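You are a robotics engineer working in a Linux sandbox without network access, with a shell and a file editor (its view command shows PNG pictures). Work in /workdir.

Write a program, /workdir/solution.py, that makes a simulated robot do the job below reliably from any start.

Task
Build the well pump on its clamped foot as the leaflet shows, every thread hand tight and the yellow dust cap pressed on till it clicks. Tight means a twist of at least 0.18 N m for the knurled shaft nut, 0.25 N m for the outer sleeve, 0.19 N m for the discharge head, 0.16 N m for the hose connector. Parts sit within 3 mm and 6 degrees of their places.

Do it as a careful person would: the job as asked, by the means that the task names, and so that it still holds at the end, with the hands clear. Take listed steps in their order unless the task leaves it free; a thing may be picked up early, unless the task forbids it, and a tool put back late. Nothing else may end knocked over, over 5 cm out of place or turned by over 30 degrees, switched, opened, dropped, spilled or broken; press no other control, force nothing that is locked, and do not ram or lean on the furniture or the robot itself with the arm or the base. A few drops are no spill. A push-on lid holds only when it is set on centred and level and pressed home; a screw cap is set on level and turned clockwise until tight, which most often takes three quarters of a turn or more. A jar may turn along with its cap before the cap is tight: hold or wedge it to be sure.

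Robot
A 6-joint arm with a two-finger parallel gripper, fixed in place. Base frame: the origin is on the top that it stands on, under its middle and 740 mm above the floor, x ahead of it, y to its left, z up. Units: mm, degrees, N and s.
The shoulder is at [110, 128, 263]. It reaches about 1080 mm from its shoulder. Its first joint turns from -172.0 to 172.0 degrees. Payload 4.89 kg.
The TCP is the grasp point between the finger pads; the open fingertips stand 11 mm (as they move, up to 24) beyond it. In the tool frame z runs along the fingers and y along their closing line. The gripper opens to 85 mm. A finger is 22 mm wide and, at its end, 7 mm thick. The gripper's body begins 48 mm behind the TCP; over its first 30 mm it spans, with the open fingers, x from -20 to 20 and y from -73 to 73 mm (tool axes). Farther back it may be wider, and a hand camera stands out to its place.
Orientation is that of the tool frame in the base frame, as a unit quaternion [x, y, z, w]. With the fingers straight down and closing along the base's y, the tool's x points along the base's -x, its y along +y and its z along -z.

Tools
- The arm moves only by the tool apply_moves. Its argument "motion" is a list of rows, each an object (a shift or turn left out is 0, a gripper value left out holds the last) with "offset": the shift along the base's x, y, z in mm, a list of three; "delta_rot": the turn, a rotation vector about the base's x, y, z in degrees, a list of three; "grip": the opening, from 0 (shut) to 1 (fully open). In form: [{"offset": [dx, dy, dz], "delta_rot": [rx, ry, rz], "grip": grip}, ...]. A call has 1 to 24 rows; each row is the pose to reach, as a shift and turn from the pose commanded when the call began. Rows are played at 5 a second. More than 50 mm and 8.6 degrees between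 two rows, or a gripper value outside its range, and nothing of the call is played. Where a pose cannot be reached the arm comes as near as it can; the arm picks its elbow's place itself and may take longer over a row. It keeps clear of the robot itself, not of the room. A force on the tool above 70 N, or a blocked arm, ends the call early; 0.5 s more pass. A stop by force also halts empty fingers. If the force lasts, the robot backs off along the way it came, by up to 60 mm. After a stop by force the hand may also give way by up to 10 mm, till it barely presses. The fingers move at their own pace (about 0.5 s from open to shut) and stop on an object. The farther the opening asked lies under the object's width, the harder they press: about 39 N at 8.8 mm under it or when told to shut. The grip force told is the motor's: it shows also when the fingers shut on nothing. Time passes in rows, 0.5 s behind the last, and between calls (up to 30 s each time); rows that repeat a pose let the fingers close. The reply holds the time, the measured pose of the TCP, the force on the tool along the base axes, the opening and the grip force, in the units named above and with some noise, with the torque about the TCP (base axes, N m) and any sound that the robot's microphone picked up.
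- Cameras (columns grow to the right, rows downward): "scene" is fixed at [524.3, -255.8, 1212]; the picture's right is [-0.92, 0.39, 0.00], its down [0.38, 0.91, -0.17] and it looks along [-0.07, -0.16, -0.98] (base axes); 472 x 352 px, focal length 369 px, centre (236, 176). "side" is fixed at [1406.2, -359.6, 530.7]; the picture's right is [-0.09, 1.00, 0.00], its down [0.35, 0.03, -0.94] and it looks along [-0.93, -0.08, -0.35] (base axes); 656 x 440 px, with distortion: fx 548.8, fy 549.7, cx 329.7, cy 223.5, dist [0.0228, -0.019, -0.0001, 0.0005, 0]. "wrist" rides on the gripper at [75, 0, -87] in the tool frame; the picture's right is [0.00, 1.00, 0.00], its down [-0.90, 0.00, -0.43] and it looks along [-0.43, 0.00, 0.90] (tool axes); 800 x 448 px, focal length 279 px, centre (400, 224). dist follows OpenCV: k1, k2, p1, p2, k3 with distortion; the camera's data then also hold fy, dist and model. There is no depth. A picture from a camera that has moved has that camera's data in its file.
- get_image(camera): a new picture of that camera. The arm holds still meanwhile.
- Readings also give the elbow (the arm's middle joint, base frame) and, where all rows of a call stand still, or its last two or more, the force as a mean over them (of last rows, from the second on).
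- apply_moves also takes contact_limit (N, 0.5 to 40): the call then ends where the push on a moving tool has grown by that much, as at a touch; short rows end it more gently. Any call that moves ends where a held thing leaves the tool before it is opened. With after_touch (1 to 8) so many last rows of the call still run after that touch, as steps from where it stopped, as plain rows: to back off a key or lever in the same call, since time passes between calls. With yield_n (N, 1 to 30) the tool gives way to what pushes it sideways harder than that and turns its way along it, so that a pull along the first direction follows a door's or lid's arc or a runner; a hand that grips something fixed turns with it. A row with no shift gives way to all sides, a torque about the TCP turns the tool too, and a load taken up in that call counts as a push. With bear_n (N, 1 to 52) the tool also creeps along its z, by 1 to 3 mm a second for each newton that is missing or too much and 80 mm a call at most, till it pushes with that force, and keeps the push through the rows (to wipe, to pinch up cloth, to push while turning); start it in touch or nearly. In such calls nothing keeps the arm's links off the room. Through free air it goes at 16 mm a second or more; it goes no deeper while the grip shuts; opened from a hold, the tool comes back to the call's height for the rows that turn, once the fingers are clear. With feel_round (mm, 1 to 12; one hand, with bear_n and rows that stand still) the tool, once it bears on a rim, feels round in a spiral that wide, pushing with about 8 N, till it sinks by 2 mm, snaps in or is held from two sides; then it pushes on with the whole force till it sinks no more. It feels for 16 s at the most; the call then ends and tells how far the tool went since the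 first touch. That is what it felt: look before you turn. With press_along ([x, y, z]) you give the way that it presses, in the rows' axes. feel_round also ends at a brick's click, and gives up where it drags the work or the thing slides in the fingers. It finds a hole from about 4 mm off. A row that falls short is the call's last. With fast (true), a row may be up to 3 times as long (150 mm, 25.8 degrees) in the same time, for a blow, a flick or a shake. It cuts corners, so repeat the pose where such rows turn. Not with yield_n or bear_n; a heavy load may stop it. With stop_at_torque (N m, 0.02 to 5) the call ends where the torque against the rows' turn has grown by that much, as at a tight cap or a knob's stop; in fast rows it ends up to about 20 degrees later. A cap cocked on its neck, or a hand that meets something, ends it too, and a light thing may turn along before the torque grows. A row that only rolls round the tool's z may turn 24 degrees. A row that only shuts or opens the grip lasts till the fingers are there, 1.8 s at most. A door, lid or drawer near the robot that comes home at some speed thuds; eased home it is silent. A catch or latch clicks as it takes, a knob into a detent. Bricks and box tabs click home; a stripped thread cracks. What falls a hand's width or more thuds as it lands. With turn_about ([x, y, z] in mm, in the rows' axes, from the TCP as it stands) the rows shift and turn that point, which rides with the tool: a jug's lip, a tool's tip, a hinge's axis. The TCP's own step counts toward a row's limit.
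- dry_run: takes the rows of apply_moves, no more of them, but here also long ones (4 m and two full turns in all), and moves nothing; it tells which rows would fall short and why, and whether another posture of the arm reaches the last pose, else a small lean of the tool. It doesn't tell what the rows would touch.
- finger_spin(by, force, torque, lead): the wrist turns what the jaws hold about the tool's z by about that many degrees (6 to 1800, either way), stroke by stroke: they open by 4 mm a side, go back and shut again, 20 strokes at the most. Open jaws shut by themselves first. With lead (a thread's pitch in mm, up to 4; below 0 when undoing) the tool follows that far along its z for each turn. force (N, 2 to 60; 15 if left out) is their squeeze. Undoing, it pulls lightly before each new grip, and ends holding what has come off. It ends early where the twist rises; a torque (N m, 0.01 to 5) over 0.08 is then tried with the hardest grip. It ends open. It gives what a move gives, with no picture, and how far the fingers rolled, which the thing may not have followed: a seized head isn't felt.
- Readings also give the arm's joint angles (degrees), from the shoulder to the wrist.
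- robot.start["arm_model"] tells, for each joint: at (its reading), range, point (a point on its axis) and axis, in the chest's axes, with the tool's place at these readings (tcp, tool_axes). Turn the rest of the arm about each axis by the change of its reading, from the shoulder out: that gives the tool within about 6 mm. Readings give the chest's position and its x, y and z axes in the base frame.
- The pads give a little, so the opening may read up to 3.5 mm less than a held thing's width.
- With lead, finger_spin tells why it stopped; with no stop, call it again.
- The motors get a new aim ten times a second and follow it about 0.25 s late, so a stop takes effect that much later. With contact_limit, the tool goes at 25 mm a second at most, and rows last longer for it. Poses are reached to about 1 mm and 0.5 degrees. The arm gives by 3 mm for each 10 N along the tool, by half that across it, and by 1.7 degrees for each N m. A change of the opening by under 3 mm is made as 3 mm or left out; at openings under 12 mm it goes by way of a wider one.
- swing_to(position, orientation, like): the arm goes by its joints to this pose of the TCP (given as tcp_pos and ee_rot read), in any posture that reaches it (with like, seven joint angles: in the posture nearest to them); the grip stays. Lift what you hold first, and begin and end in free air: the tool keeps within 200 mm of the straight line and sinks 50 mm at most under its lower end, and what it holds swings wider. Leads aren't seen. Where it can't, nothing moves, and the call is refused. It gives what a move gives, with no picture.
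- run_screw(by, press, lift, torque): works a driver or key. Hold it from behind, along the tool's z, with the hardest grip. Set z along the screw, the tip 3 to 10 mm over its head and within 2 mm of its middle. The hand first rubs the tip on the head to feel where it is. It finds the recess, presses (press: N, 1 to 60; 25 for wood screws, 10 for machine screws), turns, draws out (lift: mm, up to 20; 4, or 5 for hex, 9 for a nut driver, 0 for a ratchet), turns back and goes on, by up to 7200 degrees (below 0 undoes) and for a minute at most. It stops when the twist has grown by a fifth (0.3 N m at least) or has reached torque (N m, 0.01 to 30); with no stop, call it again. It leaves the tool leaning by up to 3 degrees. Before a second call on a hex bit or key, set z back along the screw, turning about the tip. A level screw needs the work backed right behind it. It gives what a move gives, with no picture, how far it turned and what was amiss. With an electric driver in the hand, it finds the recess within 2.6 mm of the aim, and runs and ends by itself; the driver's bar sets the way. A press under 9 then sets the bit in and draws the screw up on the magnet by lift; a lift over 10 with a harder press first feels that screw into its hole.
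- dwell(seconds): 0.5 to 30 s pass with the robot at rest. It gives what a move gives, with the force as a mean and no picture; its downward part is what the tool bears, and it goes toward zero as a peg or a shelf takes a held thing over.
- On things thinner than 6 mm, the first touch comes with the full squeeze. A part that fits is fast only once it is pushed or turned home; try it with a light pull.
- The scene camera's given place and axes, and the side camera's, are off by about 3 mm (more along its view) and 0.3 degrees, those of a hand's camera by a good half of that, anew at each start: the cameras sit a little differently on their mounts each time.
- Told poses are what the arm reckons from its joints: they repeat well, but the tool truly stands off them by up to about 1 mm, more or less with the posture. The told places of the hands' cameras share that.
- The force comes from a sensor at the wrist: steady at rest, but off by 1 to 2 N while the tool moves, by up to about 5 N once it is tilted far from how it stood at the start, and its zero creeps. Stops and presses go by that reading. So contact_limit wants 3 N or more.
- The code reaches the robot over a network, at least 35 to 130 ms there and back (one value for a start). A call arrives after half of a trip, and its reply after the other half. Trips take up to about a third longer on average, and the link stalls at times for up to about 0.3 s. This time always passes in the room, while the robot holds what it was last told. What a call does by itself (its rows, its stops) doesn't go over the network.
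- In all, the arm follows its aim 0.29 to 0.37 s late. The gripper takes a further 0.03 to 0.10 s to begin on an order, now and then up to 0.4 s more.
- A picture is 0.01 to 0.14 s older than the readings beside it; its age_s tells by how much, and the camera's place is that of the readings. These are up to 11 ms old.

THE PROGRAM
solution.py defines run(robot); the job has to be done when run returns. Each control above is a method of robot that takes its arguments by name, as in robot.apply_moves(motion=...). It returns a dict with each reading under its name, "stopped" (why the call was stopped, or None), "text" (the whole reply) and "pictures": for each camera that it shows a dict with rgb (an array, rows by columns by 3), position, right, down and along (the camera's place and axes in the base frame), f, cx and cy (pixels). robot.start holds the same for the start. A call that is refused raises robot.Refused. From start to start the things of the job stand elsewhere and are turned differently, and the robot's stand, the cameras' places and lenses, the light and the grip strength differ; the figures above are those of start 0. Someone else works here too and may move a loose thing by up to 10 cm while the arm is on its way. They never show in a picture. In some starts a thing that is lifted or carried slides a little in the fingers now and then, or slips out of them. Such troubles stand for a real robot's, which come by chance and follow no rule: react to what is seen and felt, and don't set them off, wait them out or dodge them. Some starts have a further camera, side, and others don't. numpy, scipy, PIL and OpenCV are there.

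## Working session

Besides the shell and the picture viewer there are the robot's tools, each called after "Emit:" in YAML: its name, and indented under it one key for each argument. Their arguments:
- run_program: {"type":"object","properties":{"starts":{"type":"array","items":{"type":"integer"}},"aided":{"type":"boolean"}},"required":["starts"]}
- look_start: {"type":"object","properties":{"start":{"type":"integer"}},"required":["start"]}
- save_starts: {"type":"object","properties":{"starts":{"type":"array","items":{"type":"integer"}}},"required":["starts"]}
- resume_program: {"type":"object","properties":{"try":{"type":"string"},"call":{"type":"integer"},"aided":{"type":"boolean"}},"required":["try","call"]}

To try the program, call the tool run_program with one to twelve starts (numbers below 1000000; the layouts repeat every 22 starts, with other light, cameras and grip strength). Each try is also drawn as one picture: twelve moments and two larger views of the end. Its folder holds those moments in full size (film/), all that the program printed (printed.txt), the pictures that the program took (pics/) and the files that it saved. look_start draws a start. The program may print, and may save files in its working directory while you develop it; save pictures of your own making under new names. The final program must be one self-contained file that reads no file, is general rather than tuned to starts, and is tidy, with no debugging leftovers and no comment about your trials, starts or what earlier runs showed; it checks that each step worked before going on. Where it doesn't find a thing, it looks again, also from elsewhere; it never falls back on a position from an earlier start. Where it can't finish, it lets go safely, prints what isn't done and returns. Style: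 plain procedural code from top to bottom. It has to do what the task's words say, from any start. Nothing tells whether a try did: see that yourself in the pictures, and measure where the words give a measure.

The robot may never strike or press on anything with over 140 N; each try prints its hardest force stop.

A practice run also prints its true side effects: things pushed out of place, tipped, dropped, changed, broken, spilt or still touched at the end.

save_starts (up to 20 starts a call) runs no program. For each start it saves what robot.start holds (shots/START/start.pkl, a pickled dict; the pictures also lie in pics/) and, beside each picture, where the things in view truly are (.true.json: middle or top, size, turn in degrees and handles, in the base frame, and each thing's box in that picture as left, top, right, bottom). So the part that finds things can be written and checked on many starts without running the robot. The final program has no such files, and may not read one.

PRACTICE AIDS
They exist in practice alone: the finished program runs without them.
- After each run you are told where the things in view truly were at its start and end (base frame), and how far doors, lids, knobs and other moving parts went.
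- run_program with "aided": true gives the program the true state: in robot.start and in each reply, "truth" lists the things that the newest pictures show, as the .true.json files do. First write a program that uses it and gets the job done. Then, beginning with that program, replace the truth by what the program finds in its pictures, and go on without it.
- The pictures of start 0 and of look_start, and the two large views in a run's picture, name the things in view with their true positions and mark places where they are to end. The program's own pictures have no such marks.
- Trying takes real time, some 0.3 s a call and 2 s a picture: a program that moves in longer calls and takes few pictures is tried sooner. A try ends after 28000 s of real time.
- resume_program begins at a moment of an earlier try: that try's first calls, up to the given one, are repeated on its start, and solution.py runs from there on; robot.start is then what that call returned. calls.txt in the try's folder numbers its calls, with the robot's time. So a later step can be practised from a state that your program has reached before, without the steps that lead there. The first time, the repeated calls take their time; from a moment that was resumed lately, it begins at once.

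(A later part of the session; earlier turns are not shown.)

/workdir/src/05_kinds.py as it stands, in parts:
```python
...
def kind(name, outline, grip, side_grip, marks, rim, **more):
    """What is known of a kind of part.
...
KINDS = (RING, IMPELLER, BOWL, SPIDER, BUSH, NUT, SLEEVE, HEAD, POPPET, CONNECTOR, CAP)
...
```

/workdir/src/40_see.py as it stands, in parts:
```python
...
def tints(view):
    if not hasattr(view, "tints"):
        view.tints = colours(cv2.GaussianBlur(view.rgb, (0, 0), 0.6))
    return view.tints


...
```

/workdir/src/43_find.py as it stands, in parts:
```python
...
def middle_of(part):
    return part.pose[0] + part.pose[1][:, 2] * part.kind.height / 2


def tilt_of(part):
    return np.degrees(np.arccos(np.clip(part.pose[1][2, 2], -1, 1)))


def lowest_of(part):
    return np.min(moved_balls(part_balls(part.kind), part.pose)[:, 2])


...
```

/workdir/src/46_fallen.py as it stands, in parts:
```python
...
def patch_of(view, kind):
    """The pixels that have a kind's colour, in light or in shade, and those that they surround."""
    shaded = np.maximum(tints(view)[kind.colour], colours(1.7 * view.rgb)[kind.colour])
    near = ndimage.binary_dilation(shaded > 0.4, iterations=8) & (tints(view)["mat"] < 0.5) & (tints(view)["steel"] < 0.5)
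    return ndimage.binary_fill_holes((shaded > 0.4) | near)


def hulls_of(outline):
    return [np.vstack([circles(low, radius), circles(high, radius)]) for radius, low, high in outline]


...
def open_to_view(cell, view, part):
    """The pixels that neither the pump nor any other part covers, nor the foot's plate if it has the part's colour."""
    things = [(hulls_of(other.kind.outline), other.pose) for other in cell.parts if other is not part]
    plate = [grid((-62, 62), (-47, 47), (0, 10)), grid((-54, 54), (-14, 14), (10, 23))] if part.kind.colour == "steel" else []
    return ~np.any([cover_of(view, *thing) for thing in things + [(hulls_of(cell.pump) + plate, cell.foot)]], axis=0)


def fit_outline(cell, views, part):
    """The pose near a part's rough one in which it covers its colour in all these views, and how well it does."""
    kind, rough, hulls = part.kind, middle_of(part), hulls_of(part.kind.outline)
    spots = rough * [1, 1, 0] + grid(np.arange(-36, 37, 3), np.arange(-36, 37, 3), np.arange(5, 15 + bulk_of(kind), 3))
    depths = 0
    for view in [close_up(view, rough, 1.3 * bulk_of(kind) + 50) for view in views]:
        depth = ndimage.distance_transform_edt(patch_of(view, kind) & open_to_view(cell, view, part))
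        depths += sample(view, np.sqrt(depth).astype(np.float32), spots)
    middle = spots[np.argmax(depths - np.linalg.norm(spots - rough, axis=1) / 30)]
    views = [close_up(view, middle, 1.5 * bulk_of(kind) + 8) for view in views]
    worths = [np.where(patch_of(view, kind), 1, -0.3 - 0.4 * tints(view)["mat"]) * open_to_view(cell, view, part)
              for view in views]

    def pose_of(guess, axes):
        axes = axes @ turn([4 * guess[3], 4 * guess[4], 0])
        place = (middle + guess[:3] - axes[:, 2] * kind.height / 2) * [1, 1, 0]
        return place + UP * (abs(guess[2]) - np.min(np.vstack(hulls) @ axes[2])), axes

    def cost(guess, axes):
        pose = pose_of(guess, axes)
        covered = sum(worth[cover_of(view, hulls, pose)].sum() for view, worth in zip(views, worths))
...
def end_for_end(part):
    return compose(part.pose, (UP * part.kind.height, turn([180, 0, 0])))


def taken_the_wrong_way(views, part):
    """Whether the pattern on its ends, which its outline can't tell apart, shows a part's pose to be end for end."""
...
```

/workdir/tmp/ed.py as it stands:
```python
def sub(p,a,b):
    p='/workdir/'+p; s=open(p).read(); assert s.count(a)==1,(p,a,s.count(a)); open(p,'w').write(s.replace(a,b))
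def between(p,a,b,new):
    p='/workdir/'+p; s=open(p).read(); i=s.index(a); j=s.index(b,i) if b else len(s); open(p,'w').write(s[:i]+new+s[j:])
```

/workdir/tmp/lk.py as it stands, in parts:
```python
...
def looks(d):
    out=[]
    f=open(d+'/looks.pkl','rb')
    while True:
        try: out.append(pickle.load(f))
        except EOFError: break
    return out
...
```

```bash
cd /workdir && grep -v "no route" runs/037_start19/printed.txt | grep -E "DROP|EXAMINED|LOST|candidate|top|PICK|PUT|RETRY|Stopped|DONE|bad grip|not there|truth|ends" | cut -c1-150 | sed -n 1,190p
```

```text
PICK strainer ring [ 594.75 -531.75    0.  ] 300.0 -25.0 19.9
== DONE 1 t 96.3
PICK stage impeller [ 332.89 -272.83    0.  ] 350.0 -25.0 18.98
DROP stage impeller from [ 431. -219.  168.] [([431.0, -219.0, 141.0], 7)]
LOST OVER PUMP stage impeller
  top 78.08
RETRY
PUT [ 459.57 -374.37    0.  ] 26.87 tilt 0.16
PICK stage impeller [ 459.77 -374.89    0.  ] 300.0 -25.0 19.95
  top -0.02
== DONE 2 t 181.4
PICK diffuser bowl [ 470.86 -131.9     0.  ] 70.0 -25.0 4.2
== DONE 3 t 211.5
PICK stage impeller [ 641.09 -385.79    0.  ] 320.0 -25.0 19.91
  top 0.38
== DONE 4 t 255.3
PICK diffuser bowl [ 546.4  -323.13    0.  ] 310.0 -25.0 19.94
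DROP diffuser bowl from [ 482. -264.  177.] [([502.0, -295.0, 10.0], 0)]
LOST OVER PUMP diffuser bowl
  top -4.64
RETRY
  ends [ 6.5  12.15]
EXAMINED diffuser bowl [ 502.14 -293.92   10.02] tilt 0.04 low -0.0 match 0.87 4
   truth [502.0, -295.0, 10.0] 0
PICK diffuser bowl [ 502.3  -294.35    0.  ] 310.0 -25.0 19.97
== DONE 5 t 365.6
PICK stage impeller [ 720.08 -265.29    0.  ] 330.0 -25.0 19.95
  top 5.48
== DONE 6 t 411.4
  ends [ 6.5  11.46]
EXAMINED diffuser bowl [ 744.9  -356.67   10.  ] tilt 0.0 low 0.0 match 0.86 4
   truth [745.0, -357.0, 10.0] 0
PICK diffuser bowl [ 744.84 -357.1     0.  ] 320.0 -25.0 19.95
== DONE 7 t 465.1
PICK stage impeller [ 834.01 -393.89    0.  ] 260.0 -25.0 18.62
DROP stage impeller from [ 618. -316.  204.] [([432.0, -219.0, 62.0], 0)]
RETRY
LOST stage impeller
  ends [0.46 7.  ]
EXAMINED stage impeller [ 637.14 -325.29    5.26] tilt 0.03 low 0.0 match 0.9 4
   truth [637.0, -326.0, 5.0] 0
PICK stage impeller [ 636.83 -325.32    0.  ] 320.0 -25.0 19.98
  top 7.88
== DONE 8 t 583.9
  ends [11.18  6.5 ]
EXAMINED diffuser bowl [ 684.42 -621.66   10.01] tilt 0.02 low -0.0 match 0.85 3
   truth [684.0, -623.0, 10.0] 0
PICK diffuser bowl [ 684.4  -622.33    0.  ] 30.0 -25.0 18.11
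DROP diffuser bowl from [ 432. -218.  168.] [([431.0, -220.0, 81.0], 0)]
LOST OVER PUMP diffuser bowl
  top -0.54
== DONE 9 t 630.5
PICK bearing spider [ 550.61 -453.58    0.  ] 310.0 -25.0 19.92
DROP bearing spider from [ 477. -288.  202.] [([493.0, -313.0, 6.0], 0)]
LOST OVER PUMP bearing spider
  top -4.74
RETRY
EXAMINED bearing spider [ 492.84 -312.47    6.02] tilt 0.04 low 0.0 match 0.93 4
   truth [493.0, -313.0, 6.0] 0
PICK bearing spider [ 493.35 -312.49    0.  ] 310.0 -25.0 19.99
== DONE 10 t 740.3
PICK shaft bush [ 546.33 -176.18    0.  ] 320.0 -25.0 19.91
DROP shaft bush from [ 504. -199.  132.] [([556.0, -172.0, 9.0], 180)]
LOST OVER PUMP shaft bush
  top -4.92
RETRY
EXAMINED shaft bush [ 556.75 -171.89    9.01] tilt 179.97 low -0.0 match 0.86 4
   truth [556.0, -172.0, 9.0] 180
PICK shaft bush [ 556.75 -171.9    18.01] 330.0 -35.0 19.94
RETRY
LOST shaft bush
EXAMINED shaft bush [ 602.77 -354.72    9.68] tilt 177.48 low 0.16 match 0.81 4
   truth [602.0, -355.0, 11.0] 71
PICK shaft bush [ 602.42 -354.89   18.67] 310.0 -35.0 19.92
PUT [ 602.63 -419.45    0.  ] 22.75 tilt 104.99
EXAMINED shaft bush [ 608.62 -416.18    9.52] tilt 177.52 low 0.01 match 0.8 4
   truth [607.0, -417.0, 11.0] 71
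PICK shaft bush [ 608.23 -416.21   18.51] 310.0 -35.0 19.97
PUT [ 602.63 -419.45    0.  ] 22.74 tilt 104.99
EXAMINED shaft bush [ 614.13 -417.27   11.33] tilt 177.51 low 1.82 match 0.84 4
   truth [612.0, -417.0, 12.0] 90
PICK shaft bush [ 613.74 -417.27   20.32] 310.0 -35.0 19.97
PUT [ 602.63 -419.45    0.  ] 22.75 tilt 104.99
EXAMINED shaft bush [ 606.57 -419.25   11.13] tilt 71.4 low -0.14 match 0.86 4
   truth [607.0, -420.0, 11.0] 71
PICK shaft bush [ 598.93 -415.46    8.26] -26.34 -35.0 19.62
PUT [ 602.63 -419.45    0.  ] 22.77 tilt 0.03
EXAMINED shaft bush [ 602.87 -419.17   12.17] tilt 162.07 low -0.01 match 0.89 4
   truth [602.0, -419.0, 9.0] 0
PICK shaft bush [ 603.61 -421.84   20.73] 310.0 -30.0 19.98
PUT [ 602.63 -419.45    0.  ] 12.76 tilt 116.16
EXAMINED shaft bush [ 600.82 -424.08   11.06] tilt 74.0 low -0.03 match 0.86 4
   truth [601.0, -425.0, 11.0] 71
PICK shaft bush [ 599.2  -432.58    8.57] 79.25 -35.0 16.95
PUT [ 602.63 -419.45    0.  ] 22.76 tilt 0.05
EXAMINED shaft bush [ 601.75 -417.18   12.31] tilt 161.61 low -0.0 match 0.9 4
   truth [603.0, -418.0, 9.0] 0
PICK shaft bush [ 598.94 -416.81   20.85] 310.0 -30.0 19.98
PUT [ 602.63 -419.45    0.  ] 23.99 tilt 104.65
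EXAMINED shaft bush [ 604.96 -421.52   11.14] tilt 72.2 low 0.01 match 0.85 4
   truth [605.0, -422.0, 11.0] 71
PICK shaft bush [ 605.04 -430.08    8.39] 90.51 -30.0 14.96
PUT [ 602.63 -419.45    0.  ] 22.76 tilt 0.12
RETRY
EXAMINED shaft bush [ 602.97 -418.92   11.11] tilt 177.55 low 1.62 match 0.87 4
   truth [603.0, -420.0, 9.0] 0
PICK shaft bush [ 603.34 -418.84   20.1 ] 310.0 -35.0 19.98
PUT [ 602.63 -419.45    0.  ] 22.74 tilt 104.99
EXAMINED shaft bush [ 602.44 -421.8    11.04] tilt 74.25 low -0.09 match 0.86 4
   truth [602.0, -423.0, 11.0] 71
PICK shaft bush [ 600.54 -430.25    8.6 ] 77.31 -35.0 17.01
PUT [ 602.63 -419.45    0.  ] 22.76 tilt 0.07
EXAMINED shaft bush [ 603.43 -419.95   11.94] tilt 164.05 low 0.01 match 0.9 4
   truth [603.0, -420.0, 9.0] 0
PICK shaft bush [ 604.42 -422.22   20.59] 310.0 -30.0 19.98
PUT [ 602.63 -419.45    0.  ] 12.82 tilt 115.44
EXAMINED shaft bush [ 602.95 -424.38   11.2 ] tilt 71.51 low -0.14 match 0.85 4
   truth [603.0, -425.0, 11.0] 71
PICK shaft bush [ 600.66 -432.6     8.35] 74.44 -35.0 17.1
PUT [ 602.63 -419.45    0.  ] 22.77 tilt 0.07
EXAMINED shaft bush [ 602.68 -419.71   12.19] tilt 161.98 low -0.03 match 0.9 4
   truth [602.0, -419.0, 9.0] 0
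PICK shaft bush [ 603.52 -422.36   20.75] 310.0 -30.0 19.98
PUT [ 602.63 -419.45    0.  ] 12.86 tilt 116.54
EXAMINED shaft bush [ 599.58 -423.07   11.08] tilt 73.8 low 0.0 match 0.87 4
   truth [600.0, -424.0, 11.0] 71
PICK shaft bush [ 597.95 -431.56    8.57] 79.18 -35.0 16.95
PUT [ 602.63 -419.45    0.  ] 22.77 tilt 0.04
EXAMINED shaft bush [ 601.54 -422.39   11.73] tilt 177.79 low 2.27 match 0.88 4
   truth [602.0, -423.0, 9.0] 0
PICK shaft bush [ 601.85 -422.54   20.72] 310.0 -35.0 19.99
PUT [ 602.63 -419.45    0.  ] 22.74 tilt 105.0
EXAMINED shaft bush [ 600.75 -422.77   11.06] tilt 74.04 low -0.05 match 0.86 4
   truth [601.0, -424.0, 11.0] 71
PICK shaft bush [ 598.98 -431.24    8.59] 78.17 -35.0 16.98
PUT [ 602.63 -419.45    0.  ] 22.76 tilt 0.03
RETRY
EXAMINED shaft bush [ 602.85 -419.14   11.25] tilt 178.44 low 1.93 match 0.88 4
   truth [603.0, -420.0, 9.0] 0
PICK shaft bush [ 602.6  -419.16   20.25] 310.0 -35.0 19.98
PUT [ 602.63 -419.45    0.  ] 22.74 tilt 105.0
EXAMINED shaft bush [ 601.22 -421.75   11.06] tilt 74.15 low -0.08 match 0.86 4
   truth [601.0, -423.0, 11.0] 71
PICK shaft bush [ 599.28 -430.19    8.6 ] 77.06 -35.0 17.02
PUT [ 602.63 -419.45    0.  ] 22.76 tilt 0.16
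EXAMINED shaft bush [ 601.6  -419.01   12.28] tilt 161.67 low -0.01 match 0.91 4
   truth [603.0, -419.0, 9.0] 0
PICK shaft bush [ 598.8  -418.61   20.82] 310.0 -30.0 19.98
PUT [ 602.63 -419.45    0.  ] 23.98 tilt 104.66
EXAMINED shaft bush [ 604.11 -420.79   11.07] tilt 73.93 low -0.03 match 0.85 4
   truth [604.0, -421.0, 11.0] 71
PICK shaft bush [ 604.37 -429.44    8.58] 91.73 -30.0 14.92
PUT [ 602.63 -419.45    0.  ] 22.76 tilt 0.09
EXAMINED shaft bush [ 603.08 -420.15   11.66] tilt 165.46 low 0.01 match 0.89 4
   truth [603.0, -420.0, 9.0] 0
PICK shaft bush [ 603.72 -422.31   20.38] 310.0 -30.0 19.98
PUT [ 602.63 -419.45    0.  ] 13.7 tilt 113.16
EXAMINED shaft bush [ 602.62 -423.58   11.05] tilt 74.23 low -0.1 match 0.87 4
   truth [603.0, -424.0, 11.0] 71
PICK shaft bush [ 600.58 -432.      8.61] 76.36 -35.0 17.04
PUT [ 602.63 -419.45    0.  ] 22.76 tilt 0.18
EXAMINED shaft bush [ 602.13 -419.48   12.24] tilt 162.06 low -0.01 match 0.9 4
   truth [603.0, -420.0, 9.0] 0
PICK shaft bush [ 599.37 -419.25   20.8 ] 310.0 -30.0 19.98
PUT [ 602.63 -419.45    0.  ] 23.98 tilt 104.62
EXAMINED shaft bush [ 604.3  -419.75    9.97] tilt 177.51 low 0.45 match 0.84 4
   truth [604.0, -421.0, 11.0] 71
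PICK shaft bush [ 604.11 -420.09   18.96] 310.0 -35.0 19.98
PUT [ 602.63 -419.45    0.  ] 22.74 tilt 104.99
RETRY
EXAMINED shaft bush [ 611.37 -412.84    9.01] tilt 179.97 low 0.0 match 0.85 4
   truth [611.0, -413.0, 9.0] 180
PICK shaft bush [ 611.37 -412.84   18.01] 310.0 -35.0 19.97
PUT [ 602.63 -419.45    0.  ] 22.74 tilt 105.0
EXAMINED shaft bush [ 603.87 -417.59   11.3 ] tilt 177.75 low 1.84 match 0.84 4
   truth [604.0, -417.0, 12.0] 90
PICK shaft bush [ 603.59 -417.38   20.29] 310.0 -35.0 19.98
PUT [ 602.63 -419.45    0.  ] 22.74 tilt 105.0
EXAMINED shaft bush [ 601.92 -413.85   11.25] tilt 71.87 low -0.09 match 0.86 4
   truth [602.0, -414.0, 11.0] 71
PICK shaft bush [ 610.39 -415.07    8.45] 171.8 -25.0 13.29
PUT [ 602.63 -419.45    0.  ] 20.58 tilt 0.41
EXAMINED shaft bush [ 603.5  -418.46   12.21] tilt 162.25 low -0.01 match 0.89 4
   truth [603.0, -420.0, 9.0] 0
PICK shaft bush [ 605.03 -416.18   20.78] 310.0 -30.0 19.98
PUT [ 602.63 -419.45    0.  ] 22.77 tilt 104.34
EXAMINED shaft bush [ 600.44 -421.16   11.06] tilt 74.17 low -0.07 match 0.86 4
   truth [601.0, -422.0, 11.0] 71
PICK shaft bush [ 598.55 -429.61    8.6 ] 77.37 -35.0 17.01
PUT [ 602.63 -419.45    0.  ] 22.76 tilt 0.09
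```

```bash
cd /workdir && for s in 3 7; do echo "=== $s"; grep -v "no route" runs/037_start$s/printed.txt | grep -E "DROP|EXAMINED|LOST|candidate|top|RETRY|Stopped|bad grip|not there|built" | cut -c1-130; done
```

```text
=== 3
DROP strainer ring from [ 515. -645.  121.] [([520.0, -652.0, 11.0], 0)]
RETRY
LOST strainer ring
EXAMINED strainer ring [ 520.59 -650.93   11.12] tilt 0.25 low -0.0 match 0.85 4
  top 0.18
  top 7.48
  top 7.38
  top 1.28
  top 0.08
  top 0.7
DROP outer sleeve from [ 290. -430.  168.] [([290.0, -431.0, 112.0], 0)]
LOST OVER PUMP outer sleeve
  top 5.51
  top -0.39
  top 0.1
DROP valve poppet from [ 290. -430.  210.] [([290.0, -431.0, 190.0], 0)]
LOST OVER PUMP valve poppet
  top 0.4
  top 0.6
DROP dust cap from [ 414. -271.  161.] []
RETRY
LOST dust cap
EXAMINED dust cap [ 439.78 -316.01    8.5 ] tilt 180.0 low 0.0 match 0.89 4
EXAMINED dust cap [ 545.85 -476.06   10.97] tilt 169.01 low -0.04 match 0.85 4
EXAMINED dust cap [ 543.35 -476.2     8.5 ] tilt 0.01 low 0.0 match 0.87 4
  top 1.8
The pump is built.
=== 7
DROP strainer ring from [ 376. -588.  110.] [([391.0, -610.0, 11.0], 0)]
RETRY
LOST strainer ring
EXAMINED strainer ring [ 390.83 -611.06   11.28] tilt 0.45 low 0.06 match 0.84 4
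  top 7.68
   bad grip t 247.1 [267.4, -508.5, 25.9] F [0.1, -0.2, -0.6] g 39.2 0.0  
RETRY
DROP diffuser bowl from [ 176. -472.   83.] [([176.0, -471.0, 10.0], 0)]
RETRY
LOST diffuser bowl
EXAMINED diffuser bowl [ 176.52 -471.28   10.03] tilt 0.02 low 0.02 match 0.89 4
  top -0.12
EXAMINED diffuser bowl [ 323.89 -555.14   10.01] tilt 0.01 low 0.0 match 0.88 4
DROP diffuser bowl from [ 324. -555.   83.] [([323.0, -555.0, 10.0], 0)]
RETRY
LOST diffuser bowl
EXAMINED diffuser bowl [ 323.37 -554.86   10.02] tilt 0.05 low 0.0 match 0.88 4
  top 1.08
EXAMINED diffuser bowl [ 490.65 -356.31   10.02] tilt 0.04 low -0.0 match 0.88 4
  top 20.48
EXAMINED diffuser bowl [ 376.27 -719.72   10.02] tilt 0.05 low 0.0 match 0.87 4
DROP shaft bush from [ 300. -410.  168.] [([299.0, -409.0, 139.0], 2)]
LOST OVER PUMP shaft bush
  top 4.58
  top 3.38
DROP knurled shaft nut from [ 300. -410.  168.] [([300.0, -410.0, 155.0], 0)]
LOST OVER PUMP knurled shaft nut
  top 8.2
  top 0.7
DROP outer sleeve from [ 300. -410.  168.] [([300.0, -410.0, 112.0], 0)]
LOST OVER PUMP outer sleeve
  top 5.21
  top -0.79
  top 0.2
DROP valve poppet from [ 300. -410.  210.] [([300.0, -410.0, 190.0], 0)]
LOST OVER PUMP valve poppet
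  top 0.0
  top 0.1
  top 1.6
The pump is built.
```

```bash
cd /workdir && cat tmp/fo2.py tmp/lk.py && python3 - <<'E'
import sys; sys.path.insert(0,'/workdir/tmp'); sys.path.insert(0,'/workdir')
import pickle
L=[]
f=open('runs/037_start19/looks.pkl','rb')
try:
    while True: L.append(pickle.load(f))
except Exception as e: print(e)
for i,l in enumerate(L[:16]): print(i,l['name'],l['middle'].round(1),len(l['views']))
E
```

```text
import sys,time; sys.path.insert(0,'tmp')
from lk import *
kinds={k.name:k for k in KINDS}
ims=[]
for arg in sys.argv[1:]:
    d,name,idx=arg.split(':')
    L=[l for l in looks('runs/'+d) if name in l['name']]
    for i in idx.split(','):
        l=L[int(i)]; V=l['views']
        for v in V: v.rgb=v.rgb.astype(np.float32)
        k=kinds[l['name']]
        cell=SimpleNamespace(foot=l['foot'],scenery=l['scenery'],pump=l['pump'],held=None,parts=[SimpleNamespace(kind=kinds[n],pose=p) for n,p in l['others']])
        p=SimpleNamespace(kind=k,pose=l['pose']); m0=middle_of(p)
        p.pose,m=fit_outline(cell,V,p)
        print(arg,i,len(L),m0,middle_of(p).round(1),'tilt %.0f low %.1f match %.2f'%(tilt_of(p),lowest_of(p),m))
        row=[]
        for v in V:
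            c=close_up(v,middle_of(p),1.5*bulk_of(k)+8); im=gain(c.rgb,1.1)
            sh=cover_of(c,hulls_of(k.outline),p.pose); im[sh&~ndimage.binary_erosion(sh)]=(255,0,255)
            pa=patch_of(c,k); im[pa&~ndimage.binary_erosion(pa)]=(0,255,255); row.append(im)
        ims+=row+[np.zeros_like(row[0])]*(4-len(row))
save('fo',up(tile(ims,8),1))
from tb import *
load_src(globals())
def looks(d):
    out=[]
    f=open(d+'/looks.pkl','rb')
    while True:
        try: out.append(pickle.load(f))
        except EOFError: break
    return out
def crop(v,m,half=45,size=150):
    c=project(v,np.array(m,float)); d=np.linalg.norm(v.camera[0]-m); h=half*v.focal[0]/d
    g=np.linspace(-h,h,size); X,Y=np.meshgrid(c[0]+g,c[1]+g)
    return gain(cv2.remap(v.rgb,X.astype(np.float32),Y.astype(np.float32),cv2.INTER_CUBIC),1.15)
if __name__=='__main__':
    for d in sorted(glob.glob('runs/035*')):
        if not os.path.exists(d+'/looks.pkl'): continue
        L=looks(d); ims=[]
        for l in L:
            print(d,l['tag'],l['name'],l['truth'] and (l['truth']['centre'],l['truth']['tilt']),len(l['views']))
            V=([l['top']] if l['top'] is not None else [])+l['views']
            row=[crop(v,l['middle'],40,130) for v in V]
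            row+= [np.zeros_like(row[0])]*(4-len(row)) if row else [np.zeros((130,130,3),np.uint8)]*4
            cv2.putText(row[0],l['tag'][:2]+' '+l['name'].split()[-1],(2,12),0,.45,(255,255,0))
            ims+=row
        save('lk'+d.split('start')[1],tile(ims,8))
Ran out of input
0 diffuser bowl [ 503.6 -297.4   10. ] 4
1 diffuser bowl [ 744.7 -355.4   10. ] 4
2 stage impeller [ 634.9 -324.     5.2] 4
3 diffuser bowl [ 683.2 -619.8   10. ] 3
4 bearing spider [ 494.  -313.4    6. ] 4
5 shaft bush [ 559.1 -174.8    9. ] 4
6 shaft bush [ 597.9 -373.3    9. ] 4
7 shaft bush [ 602.6 -419.5   13.8] 4
8 shaft bush [ 602.6 -419.5   13.8] 4
9 shaft bush [ 602.6 -419.5   13.7] 4
10 shaft bush [ 602.6 -419.5    9. ] 4
11 shaft bush [ 602.6 -419.5   14.4] 4
12 shaft bush [ 602.6 -419.5    9. ] 4
13 shaft bush [ 602.6 -419.5   13.6] 4
14 shaft bush [ 602.4 -416.8    9. ] 4
15 shaft bush [ 602.6 -419.5   13.8] 4
```

```bash
cd /workdir && python3 tmp/fo2.py 037_start19:bush:0,1,2,3,4,5,7,9 && python3 -c "
from PIL import Image
im=Image.open('tmp/fo.png'); print(im.size)"
```

```text
037_start19:bush:0,1,2,3,4,5,7,9 0 49 [ 559.11 -174.84    9.  ] [ 556.8 -171.9    9. ] tilt 180 low -0.0 match 0.86
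037_start19:bush:0,1,2,3,4,5,7,9 1 49 [ 597.95 -373.32    9.  ] [ 602.8 -354.7    9.7] tilt 177 low 0.2 match 0.81
037_start19:bush:0,1,2,3,4,5,7,9 2 49 [ 602.63 -419.45   13.76] [ 608.6 -416.2    9.5] tilt 178 low 0.0 match 0.80
037_start19:bush:0,1,2,3,4,5,7,9 3 49 [ 602.63 -419.45   13.77] [ 614.1 -417.3   11.3] tilt 178 low 1.8 match 0.84
037_start19:bush:0,1,2,3,4,5,7,9 4 49 [ 602.63 -419.45   13.71] [ 606.5 -419.2   11.1] tilt 71 low -0.2 match 0.87
037_start19:bush:0,1,2,3,4,5,7,9 5 49 [ 602.63 -419.45    9.  ] [ 601.5 -418.1   12.2] tilt 162 low -0.0 match 0.89
037_start19:bush:0,1,2,3,4,5,7,9 7 49 [ 602.63 -419.45    9.01] [ 601.8 -417.2   12.3] tilt 162 low -0.0 match 0.90
037_start19:bush:0,1,2,3,4,5,7,9 9 49 [ 602.44 -416.83    9.  ] [ 603.  -418.9   11.1] tilt 178 low 1.7 match 0.88
(1128, 564)
```

View /workdir/tmp/fo.png

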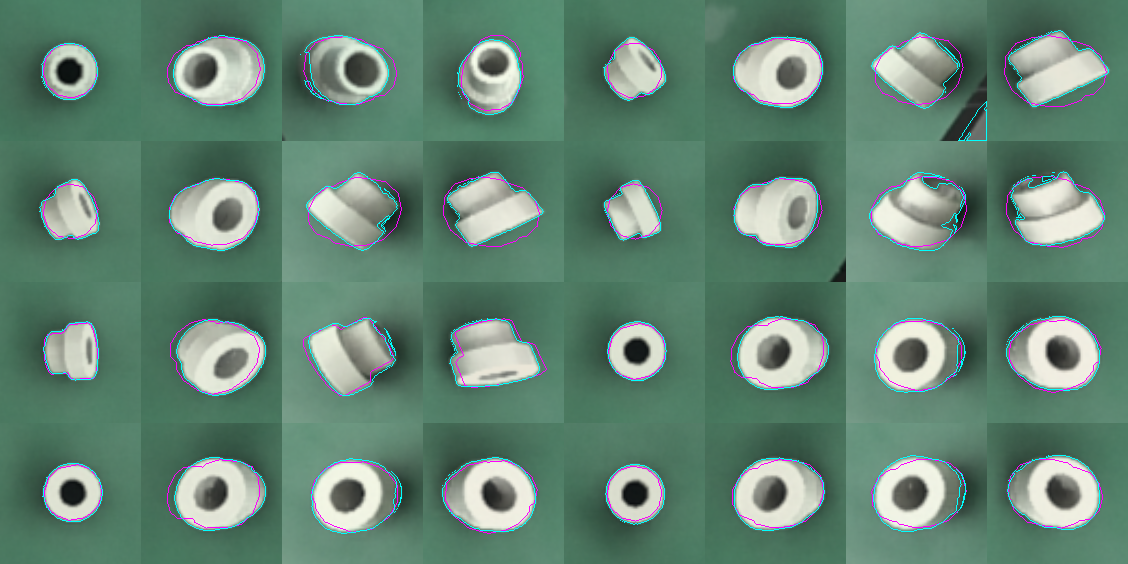

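```bash
cd /workdir && nproc && cat > tmp/fo3.py <<'E'
import sys,time,re; sys.path.insert(0,'tmp')
from lk import *
from multiprocessing import Pool
cv2.setNumThreads(1)
kinds={k.name:k for k in KINDS}
def cases(d):
    L=[l for l in looks('runs/'+d)]
    T=[]; lines=open('runs/'+d+'/printed.txt').read().split('\n')
    for i,s in enumerate(lines):
        if s.startswith('EXAMINED'):
            m=re.match(r'\s+truth \[(.*)\] (\d+)',lines[i+1])
            name=' '.join(s.split('[')[0].split()[1:])
            if m: T.append((name,np.array(eval(m.group(1))),int(m.group(2)),np.array([float(x) for x in s.split('[')[1].split(']')[0].split()])))
    return L,T
if __name__=='__main__':
    import pickle
    out=[]
    for d in ['036_start12','036_start19','036_start20','036_start21','036_start3','036_start5','037_start19','037_start3','037_start7']:
        L,T=cases(d); print(d,len(L),len(T))
        def f(l):
            V=l['views']
            for v in V: v.rgb=v.rgb.astype(np.float32)
            k=kinds[l['name']]
            cell=SimpleNamespace(foot=l['foot'],scenery=l['scenery'],pump=l['pump'],held=None,parts=[SimpleNamespace(kind=kinds[n],pose=p) for n,p in l['others']])
            return middle_of(SimpleNamespace(pose=fit_outline(cell,V,SimpleNamespace(kind=k,pose=l['pose']))[0],kind=k))
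        if d=='037_start19': L=L[:24]
        with Pool(8) as P:
            import __main__; __main__.f=f
            M=P.map(f,L)
        for i,(l,m) in enumerate(zip(L,M)):
            c=[t for t in T if t[0]==l['name'] and np.linalg.norm(t[3]-m)<1.0]
            if c:
                t=min(c,key=lambda t:np.linalg.norm(t[3]-m)); out.append((d,i,t[0],t[1],t[2]))
    pickle.dump(out,open('tmp/fo_cases.pkl','wb')); print(len(out))
    from collections import Counter; print(Counter(o[2] for o in out))
E
time python3 tmp/fo3.py
```

```text
2
036_start12 9 8
036_start19 1 0
036_start20 102 39
036_start21 11 9
036_start3 56 33
036_start5 9 7
037_start19 54 54
037_start3 4 1
037_start7 6 6
149
Counter({'discharge head': 82, 'shaft bush': 27, 'diffuser bowl': 14, 'outer sleeve': 7, 'valve poppet': 6, 'bearing spider': 4, 'stage impeller': 3, 'knurled shaft nut': 2, 'hose connector': 2, 'strainer ring': 2})
real	3m24.610s
user	6m24.538s
sys	0m5.852s
```

```bash
cd /workdir && cat > tmp/fo4.py <<'E'
import sys,time,re,pickle; sys.path.insert(0,'tmp')
import lk
from lk import *
from multiprocessing import Pool
cv2.setNumThreads(1)
kinds={k.name:k for k in KINDS}
C=pickle.load(open('tmp/fo_cases.pkl','rb'))
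heads=[c for c in C if 'head' in c[2]][::8]; bowls=[c for c in C if 'bowl' in c[2]][::2]
C=[c for c in C if 'head' not in c[2] and 'bowl' not in c[2]]+heads+bowls
LL={d:looks('runs/'+d) for d in {c[0] for c in C}}
G=lk.__dict__
_cover=cover_of
def f(a):
    c,g=a; l=LL[c[0]][c[1]]; V=l['views']
    for v in V: v.rgb=v.rgb.astype(np.float32)
    k=kinds[l['name']]
    cell=SimpleNamespace(foot=l['foot'],scenery=l['scenery'],pump=l['pump'],held=None,parts=[SimpleNamespace(kind=kinds[n],pose=p) for n,p in l['others']])
    big=hulls_of([(r+g,lo-g,hi+g) for r,lo,hi in k.outline]); n0=hulls_of(k.outline)
    def cov(view,hulls,pose):
        if len(hulls)==len(n0) and np.allclose(hulls[0],n0[0]): hulls=big
        return _cover(view,hulls,pose)
    fit_outline.__globals__['cover_of']=cov
    p=SimpleNamespace(kind=k,pose=l['pose']); p.pose,m=fit_outline(cell,V,p)
    import io,contextlib
    fit_outline.__globals__['log']=lambda *a:None
    if taken_the_wrong_way(V,p): p.pose=end_for_end(p)
    t=c[4]; tl=tilt_of(p)
    if k.ends=='alike': t=min(t,180-t)
    return np.linalg.norm(middle_of(p)-c[3]),tl-t,m,lowest_of(p)
gs=[0,0.5,0.9]
with Pool(2) as P: R=P.map(f,[(c,g) for c in C for g in gs])
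for i,c in enumerate(C):
    print(c[0],c[1],c[2].split()[-1],c[4],' | '.join('%4.1f %4.0f %.2f %3.1f'%r for r in R[i*len(gs):(i+1)*len(gs)]))
E
time python3 tmp/fo4.py
```

```text
036_start12 0 nut 0  0.3    0 0.88 0.0 |  0.2    0 0.86 0.0 |  0.4    0 0.84 0.0
036_start12 1 sleeve 90  4.1   -0 0.93 -0.6 |  4.0   -0 0.91 -0.6 |  3.4   -0 0.90 -0.8
036_start12 2 sleeve 90  4.5   -0 0.90 -0.6 |  4.1   -0 0.88 -0.6 |  4.0   -0 0.86 -0.6
036_start12 3 sleeve 90  4.6   -0 0.90 -0.7 |  4.7   -0 0.87 -0.8 |  4.0   -0 0.86 -0.8
036_start12 4 sleeve 90  4.8   -0 0.90 -0.6 |  4.6   -0 0.88 -0.6 |  4.8   -0 0.86 -0.6
036_start12 5 sleeve 90  4.5   -0 0.90 -0.1 |  4.2   -0 0.88 -0.7 |  4.4   -0 0.87 -0.6
036_start12 6 sleeve 90  4.9   -0 0.90 -0.6 |  4.9   -0 0.88 -0.1 |  4.1   -0 0.87 -0.8
036_start12 7 sleeve 90  4.7   -0 0.89 -0.6 |  4.8   -0 0.87 -0.8 |  4.6   -0 0.86 -0.7
036_start20 91 nut 0  0.8    0 0.94 0.0 |  0.7    0 0.93 0.0 |  1.1    0 0.88 0.0
036_start20 92 bush 0  0.6    0 0.91 0.0 |  0.6    0 0.91 0.0 |  0.6    0 0.89 -0.0
036_start20 93 poppet 0  0.8    0 0.88 -0.0 |  0.8    0 0.88 0.0 |  1.0    0 0.84 0.0
036_start20 94 impeller 0  0.7    0 0.92 0.0 |  0.6    0 0.94 0.0 |  0.4    0 0.93 0.0
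036_start20 95 connector 103  1.5    2 0.75 -0.1 |  1.3    5 0.71 0.0 |  1.5    6 0.68 0.2
036_start20 101 connector 0  0.9    0 0.75 0.0 |  0.8    0 0.71 0.0 |  0.6    0 0.68 0.0
036_start21 1 bush 180  0.7   -0 0.88 0.0 |  0.6   -0 0.89 -0.0 |  0.6   -0 0.87 -0.0
036_start21 2 bush 71  0.4   -1 0.88 -0.1 |  0.5   -1 0.87 -0.2 |  0.3    0 0.86 -0.0
036_start21 3 bush 0  0.9    0 0.87 0.0 |  0.8    0 0.90 0.0 |  0.9    0 0.89 -0.0
036_start21 8 poppet 0  0.8    0 0.89 -0.0 |  0.6    0 0.87 0.0 |  0.7    0 0.82 0.0
036_start21 10 spider 0  1.0    0 0.92 -0.0 |  1.3    0 0.94 -0.0 |  1.3    0 0.95 0.0
036_start3 38 poppet 0 22.0    6 0.00 0.7 | 16.0    9 0.00 3.6 | 16.0    9 0.00 3.6
036_start3 39 poppet 0 18.3   14 0.00 2.3 | 18.3   14 0.00 2.3 | 11.6   26 0.00 4.9
036_start3 42 poppet 0 21.5    6 0.00 0.7 | 21.5    6 0.00 0.7 | 15.6    9 0.00 3.6
036_start3 53 spider 0  0.7    0 0.94 0.0 |  0.7    0 0.96 -0.0 |  0.8    0 0.95 0.0
036_start3 54 impeller 0  1.0    0 0.92 -0.0 |  1.1    0 0.91 0.0 |  1.0    0 0.90 -0.0
036_start5 0 bush 180  1.0   -0 0.88 -0.0 |  0.9   -0 0.88 0.0 |  0.7   -0 0.86 0.0
036_start5 1 bush 0  0.7  180 0.87 0.0 |  0.8  180 0.88 0.0 |  0.8  180 0.86 0.0
036_start5 2 bush 71  0.6    0 0.88 -0.1 |  0.7    1 0.89 -0.1 |  0.7    3 0.88 -0.1
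036_start5 3 bush 0  0.6    0 0.86 -0.0 |  0.8    0 0.90 -0.0 |  1.0    0 0.88 0.0
036_start5 4 spider 0  0.8    0 0.93 0.0 |  0.7    0 0.95 0.0 |  0.8    0 0.95 -0.0
036_start5 7 poppet 0  0.8    0 0.92 -0.0 |  0.7    0 0.88 0.0 |  0.7    0 0.83 -0.0
037_start19 2 impeller 0  0.8    0 0.90 0.0 |  0.7    0 0.90 0.0 |  0.8    0 0.89 0.0
037_start19 4 spider 0  0.3    0 0.92 -0.0 |  0.8    0 0.95 -0.0 |  0.8    0 0.94 0.0
037_start19 5 bush 180  0.8   -0 0.86 -0.0 |  0.6   -0 0.85 0.0 |  0.6   -0 0.83 0.0
037_start19 6 bush 71  1.6  106 0.81 0.2 |  0.9    3 0.83 0.0 |  0.7    3 0.82 0.0
037_start19 7 bush 71  2.3  107 0.80 0.0 |  2.2  108 0.80 0.1 |  0.5    1 0.81 -0.1
037_start19 8 bush 90  2.3   88 0.84 1.8 |  0.8  -10 0.87 -0.1 |  0.6  -10 0.83 0.0
037_start19 9 bush 71  1.0    0 0.87 -0.2 |  0.9    3 0.85 -0.1 |  0.7    2 0.84 0.1
037_start19 10 bush 0  3.3  162 0.89 -0.0 |  3.0  164 0.90 0.0 |  3.0  164 0.88 0.0
037_start19 11 bush 71  0.9    3 0.86 -0.0 |  1.0    3 0.85 -0.1 |  1.2    3 0.83 0.0
037_start19 12 bush 0  3.6  162 0.90 -0.0 |  3.3  164 0.90 -0.0 |  3.2  164 0.89 -0.0
037_start19 13 bush 71  0.5    1 0.85 0.0 |  0.4    2 0.85 -0.1 |  0.5    1 0.83 0.1
037_start19 14 bush 0  2.4  178 0.88 1.7 |  3.2  165 0.90 -0.0 |  3.3  164 0.89 -0.0
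037_start19 15 bush 71  1.3    3 0.86 -0.1 |  1.1    3 0.85 -0.1 |  1.4    5 0.84 -0.1
037_start19 16 bush 0  3.0  164 0.90 0.0 |  3.2  165 0.90 0.1 |  1.0    0 0.85 -0.0
037_start19 17 bush 71  0.7    1 0.85 -0.1 |  0.9    3 0.86 -0.1 |  1.1    5 0.84 -0.1
037_start19 18 bush 0  3.3  162 0.90 -0.0 |  3.2  163 0.90 0.1 |  2.9  164 0.88 -0.0
037_start19 19 bush 71  1.0    0 0.86 -0.1 |  1.1    3 0.86 -0.1 |  1.1    3 0.84 0.1
037_start19 20 bush 0  2.8  178 0.87 2.3 |  3.7  161 0.90 0.1 |  3.3  164 0.88 0.0
037_start19 21 bush 71  1.3    3 0.86 -0.0 |  1.3    3 0.86 -0.1 |  1.3    3 0.83 0.0
037_start19 22 bush 0  2.4  178 0.88 1.9 |  2.9  178 0.89 2.4 |  3.0  166 0.88 0.1
037_start19 23 bush 71  1.3    3 0.86 -0.1 |  1.2    3 0.85 -0.1 |  1.3    4 0.83 -0.0
037_start3 0 ring 0  1.2    0 0.85 -0.0 |  1.5    0 0.82 0.0 |  1.5    0 0.80 0.0
037_start7 0 ring 0  1.1    0 0.84 0.1 |  0.9    0 0.82 0.0 |  0.8    0 0.80 -0.0
036_start20 0 head 180  1.3   -0 0.93 0.0 |  0.9   -0 0.92 -0.0 |  0.8   -0 0.90 0.0
036_start20 8 head 180  1.7   -0 0.93 -0.0 |  1.3   -0 0.91 0.0 |  1.1   -0 0.90 0.0
036_start20 18 head 180  1.1   -0 0.93 0.0 |  0.9   -0 0.92 0.0 |  0.7   -0 0.90 0.0
036_start20 30 head 180  0.7   -0 0.93 0.0 |  0.7   -0 0.91 0.0 |  0.6   -0 0.89 0.0
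036_start20 39 head 180  1.1   -0 0.92 -0.0 |  0.9   -0 0.91 0.0 |  0.8   -0 0.90 -0.0
036_start20 47 head 180  1.4   -0 0.93 0.0 |  1.3   -0 0.91 0.0 |  1.3   -0 0.89 0.0
036_start20 55 head 180  0.8   -0 0.93 0.0 |  0.7   -0 0.92 0.0 |  0.8   -0 0.90 0.0
036_start20 63 head 180  1.1   -0 0.92 0.0 |  1.1   -0 0.91 0.0 |  0.8   -0 0.89 0.0
036_start20 71 head 180  0.6   -0 0.93 0.0 |  0.6   -0 0.91 -0.0 |  0.9   -0 0.89 -0.0
036_start20 80 head 180  0.8   -0 0.93 0.0 |  0.9   -0 0.92 -0.0 |  1.3   -0 0.90 0.0
036_start20 88 head 180  0.7   -0 0.93 0.0 |  0.8   -0 0.92 0.0 |  0.6   -0 0.90 -0.0
036_start21 4 bowl 159  1.8    7 0.91 -0.1 |  3.8   18 0.87 2.2 |  5.4   18 0.86 0.5
036_start21 6 bowl 0  0.5    0 0.89 -0.0 |  0.5    0 0.86 -0.0 |  1.1    0 0.82 -0.0
036_start3 35 bowl 0  1.0    0 0.86 0.0 |  1.4    0 0.84 0.0 |  1.8    0 0.81 0.0
037_start19 0 bowl 0  1.1    0 0.87 -0.0 |  1.1    0 0.84 0.0 |  1.4    0 0.80 0.0
037_start19 3 bowl 0  1.4    0 0.85 -0.0 |  1.2    0 0.82 0.0 |  1.4    0 0.80 -0.0
037_start7 2 bowl 0  0.2    0 0.88 0.0 |  0.1    0 0.84 -0.0 |  0.6    0 0.82 0.0
037_start7 4 bowl 0  0.4    0 0.88 0.0 |  0.4    0 0.85 -0.0 |  1.2    0 0.82 0.0
real	3m44.707s
user	7m5.479s
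sys	0m3.187s
```

```bash
cd /workdir && python3 - <<'E'
import sys; sys.path.insert(0,'/workdir/tmp')
from ed import *
sub('src/46_fallen.py','''    worths = [np.where(patch_of(view, kind), 1, -0.3 - 0.4 * tints(view)["mat"]) * open_to_view(cell, view, part)
              for view in views]
''','''    worths = [np.where(patch_of(view, kind), W0 + (1 - W0) * tints(view)[kind.colour], -0.3 - 0.4 * tints(view)["mat"])
              * open_to_view(cell, view, part) for view in views]
''')
s=open('tmp/fo4.py').read()
s=s.replace("c,g=a;","c,(g,w)=a; fit_outline.__globals__['W0']=w;").replace("gs=[0,0.5,0.9]","gs=eval(sys.argv[1])\nif len(sys.argv)>2: C=[c for c in C if sys.argv[2] in c[2]]")
open('tmp/fo4.py','w').write(s)
E
time python3 tmp/fo4.py "[(0,0.1),(0.5,0.1),(0.5,-0.1),(0.9,0.1)]" bush
```

```text
036_start20 92 bush 0  0.4    0 0.90 -0.0 |  0.6    0 0.91 -0.0 |  0.6    0 0.70 0.0 |  0.6    0 0.88 0.0
036_start21 1 bush 180  0.9   -0 0.88 0.0 |  0.7   -0 0.88 0.0 |  0.7   -0 0.67 0.0 |  0.6   -0 0.87 0.0
036_start21 2 bush 71  0.4   -1 0.88 -0.1 |  0.7   -1 0.87 -0.1 |  0.5   -0 0.77 -0.1 |  0.4    1 0.86 0.0
036_start21 3 bush 0  0.9    0 0.88 0.0 |  0.8    0 0.90 -0.0 |  0.9    0 0.71 0.0 |  0.8    0 0.89 -0.0
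036_start5 0 bush 180  1.3   -0 0.87 0.0 |  1.0   -0 0.88 0.0 |  1.0   -0 0.65 -0.0 |  0.7   -0 0.86 -0.0
036_start5 1 bush 0  0.9  180 0.87 0.0 |  0.8  180 0.88 0.0 |  0.8  180 0.68 0.0 |  0.8  180 0.86 0.0
036_start5 2 bush 71  0.7    0 0.88 -0.2 |  0.6    1 0.89 -0.1 |  0.7    1 0.84 -0.1 |  0.7    3 0.88 -0.1
036_start5 3 bush 0  0.9    0 0.88 0.0 |  0.9    0 0.90 0.0 |  0.9    0 0.74 -0.0 |  1.1    0 0.87 0.0
037_start19 5 bush 180  0.9   -0 0.86 0.0 |  0.9   -0 0.85 -0.0 |  1.0   -0 0.64 0.0 |  0.9   -0 0.83 0.0
037_start19 6 bush 71  0.8    2 0.83 0.2 |  0.6    2 0.83 0.1 |  0.6    2 0.75 0.2 |  0.6    1 0.82 -0.1
037_start19 7 bush 71  0.4    1 0.83 -0.1 |  0.6    1 0.81 0.1 |  0.5    2 0.75 0.2 |  0.6    0 0.81 -0.1
037_start19 8 bush 90  1.2  -11 0.88 -0.1 |  1.2  -14 0.85 -0.1 |  1.4  -14 0.77 -0.1 |  1.2  -15 0.84 -0.1
037_start19 9 bush 71  0.6    3 0.86 0.0 |  0.7    2 0.85 0.1 |  0.5    2 0.78 -0.1 |  0.7    3 0.84 -0.1
037_start19 10 bush 0  0.7    0 0.86 0.0 |  0.6    0 0.86 -0.0 |  0.6    0 0.71 0.0 |  3.0  164 0.88 0.1
037_start19 11 bush 71  0.8    3 0.86 0.0 |  1.1    3 0.86 -0.1 |  0.9    3 0.73 0.1 |  0.9    2 0.83 0.1
037_start19 12 bush 0  3.8  160 0.90 -0.0 |  2.3  178 0.89 1.7 |  2.7  178 0.70 2.1 |  2.4  178 0.86 1.8
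037_start19 13 bush 71  0.6    1 0.85 -0.0 |  0.8    2 0.86 -0.1 |  0.9    2 0.75 -0.1 |  0.8    1 0.83 -0.1
037_start19 14 bush 0  0.9    0 0.85 -0.0 |  3.0  166 0.90 0.1 |  3.3  164 0.69 -0.0 |  3.3  164 0.88 0.0
037_start19 15 bush 71  1.4    3 0.87 -0.1 |  1.1    3 0.86 -0.0 |  1.3    3 0.74 0.0 |  1.3    4 0.84 0.1
037_start19 16 bush 0  0.8    0 0.86 0.0 |  0.9    0 0.87 -0.0 |  0.9    0 0.70 0.0 |  2.3  178 0.86 1.6
037_start19 17 bush 71  0.7    3 0.86 -0.1 |  0.7    3 0.86 -0.1 |  0.8    3 0.73 -0.1 |  1.0    4 0.85 -0.1
037_start19 18 bush 0  0.6    0 0.86 0.0 |  0.4    0 0.86 -0.0 |  0.4    0 0.70 0.0 |  3.1  163 0.89 -0.0
037_start19 19 bush 71  0.7    3 0.87 -0.0 |  0.8    3 0.87 -0.1 |  0.5    3 0.74 -0.1 |  1.0    3 0.85 -0.1
037_start19 20 bush 0  0.5    0 0.86 -0.0 |  0.5    0 0.86 0.0 |  0.6    0 0.69 0.0 |  3.2  164 0.88 0.0
037_start19 21 bush 71  1.1    3 0.86 -0.1 |  1.1    3 0.85 0.0 |  1.2    3 0.73 -0.1 |  1.1    1 0.83 -0.1
037_start19 22 bush 0  0.8    0 0.85 0.0 |  3.2  178 0.88 2.6 |  3.1  164 0.71 0.0 |  3.1  165 0.88 0.0
037_start19 23 bush 71  1.2    3 0.85 -0.1 |  1.3    3 0.86 -0.1 |  1.3    3 0.73 0.0 |  1.0    3 0.83 0.0
real	2m9.846s
user	4m3.315s
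sys	0m3.127s
```

```bash
cd /workdir && sed -i 's/W0 + (1 - W0) \*/0.1 + 0.9 */' src/46_fallen.py && time python3 tmp/fo4.py "[(0,0.1)]" | grep -v bush; python3 tmp/fo2.py 036_start5:bush:0,1,2,3; grep -A1 "EXAMINED shaft bush" runs/036_start5/printed.txt
```

```text
036_start12 0 nut 0  0.1    0 0.87 -0.0
036_start12 1 sleeve 90  3.8   -0 0.93 0.0
036_start12 2 sleeve 90  4.7   -0 0.90 -0.7
036_start12 3 sleeve 90  4.4   -0 0.90 -0.6
036_start12 4 sleeve 90  4.9   -0 0.90 -0.6
036_start12 5 sleeve 90  4.5   -0 0.91 -0.7
036_start12 6 sleeve 90  4.6   -0 0.90 -0.7
036_start12 7 sleeve 90  4.3   -0 0.89 -0.6
036_start20 91 nut 0  0.9    0 0.93 0.0
036_start20 93 poppet 0  0.7    0 0.87 0.0
036_start20 94 impeller 0  0.7    0 0.92 -0.0
036_start20 95 connector 103  1.3    4 0.75 0.0
036_start20 101 connector 0  0.8    0 0.75 0.0
036_start21 8 poppet 0  0.6    0 0.89 0.0
036_start21 10 spider 0  1.1    1 0.92 0.0
036_start3 38 poppet 0 22.0    6 0.00 0.7
036_start3 39 poppet 0 18.3   14 0.00 2.3
036_start3 42 poppet 0 21.5    6 0.00 0.7
036_start3 53 spider 0  0.7    0 0.94 0.0
036_start3 54 impeller 0  1.3    0 0.92 0.0
036_start5 4 spider 0  0.8    0 0.93 0.0
036_start5 7 poppet 0  0.8    0 0.92 0.0
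037_start19 2 impeller 0  0.7    0 0.90 0.0
037_start19 4 spider 0  0.6    0 0.93 0.0
037_start3 0 ring 0  1.4    0 0.85 0.0
037_start7 0 ring 0  1.1    0 0.84 0.0
036_start20 0 head 180  0.9   -0 0.93 0.0
036_start20 8 head 180  1.1   -0 0.93 0.0
036_start20 18 head 180  0.7   -0 0.93 0.0
036_start20 30 head 180  0.7   -0 0.93 0.0
036_start20 39 head 180  0.8   -0 0.93 -0.0
036_start20 47 head 180  1.3   -0 0.93 0.0
036_start20 55 head 180  0.7   -0 0.93 0.0
036_start20 63 head 180  1.0   -0 0.92 -0.0
036_start20 71 head 180  0.7   -0 0.92 0.0
036_start20 80 head 180  1.1   -0 0.93 0.0
036_start20 88 head 180  0.6   -0 0.93 0.0
036_start21 4 bowl 159  1.9    8 0.90 0.0
036_start21 6 bowl 0  0.5    0 0.89 0.0
036_start3 35 bowl 0  0.8    0 0.86 0.0
037_start19 0 bowl 0  1.3    0 0.87 0.0
037_start19 3 bowl 0  1.0    0 0.85 -0.0
037_start7 2 bowl 0  0.3    0 0.88 0.0
037_start7 4 bowl 0  0.4    0 0.88 -0.0
036_start5:bush:0,1,2,3 0 4 [ 779.79 -210.91    9.  ] [ 780.3 -209.8    9. ] tilt 180 low 0.0 match 0.87
036_start5:bush:0,1,2,3 1 4 [ 522.27 -259.87    9.04] [ 523.5 -260.3    9. ] tilt 180 low 0.0 match 0.87
036_start5:bush:0,1,2,3 2 4 [ 522.27 -259.87   11.83] [ 524.  -257.3   11.1] tilt 71 low -0.2 match 0.88
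036_start5:bush:0,1,2,3 3 4 [ 522.27 -259.87    9.02] [ 523.3 -260.1    9. ] tilt 0 low 0.0 match 0.88
EXAMINED shaft bush [ 779.76 -209.94    9.  ] tilt 179.98 low -0.0 match 0.87 4
   truth [779.0, -210.0, 9.0] 180
--
EXAMINED shaft bush [ 523.03 -260.62    9.03] tilt 179.87 low 0.0 match 0.87 4
PICK shaft bush [ 523.03 -260.64   18.03] 10.0 -65.0 2.42
--
EXAMINED shaft bush [ 523.83 -257.43   11.26] tilt 71.07 low -0.12 match 0.87 4
   truth [524.0, -258.0, 11.0] 71
--
EXAMINED shaft bush [ 522.58 -260.17    9.02] tilt 0.11 low 0.0 match 0.87 4
   truth [523.0, -261.0, 9.0] 0
real	1m14.399s
user	2m17.079s
sys	0m2.728s
```

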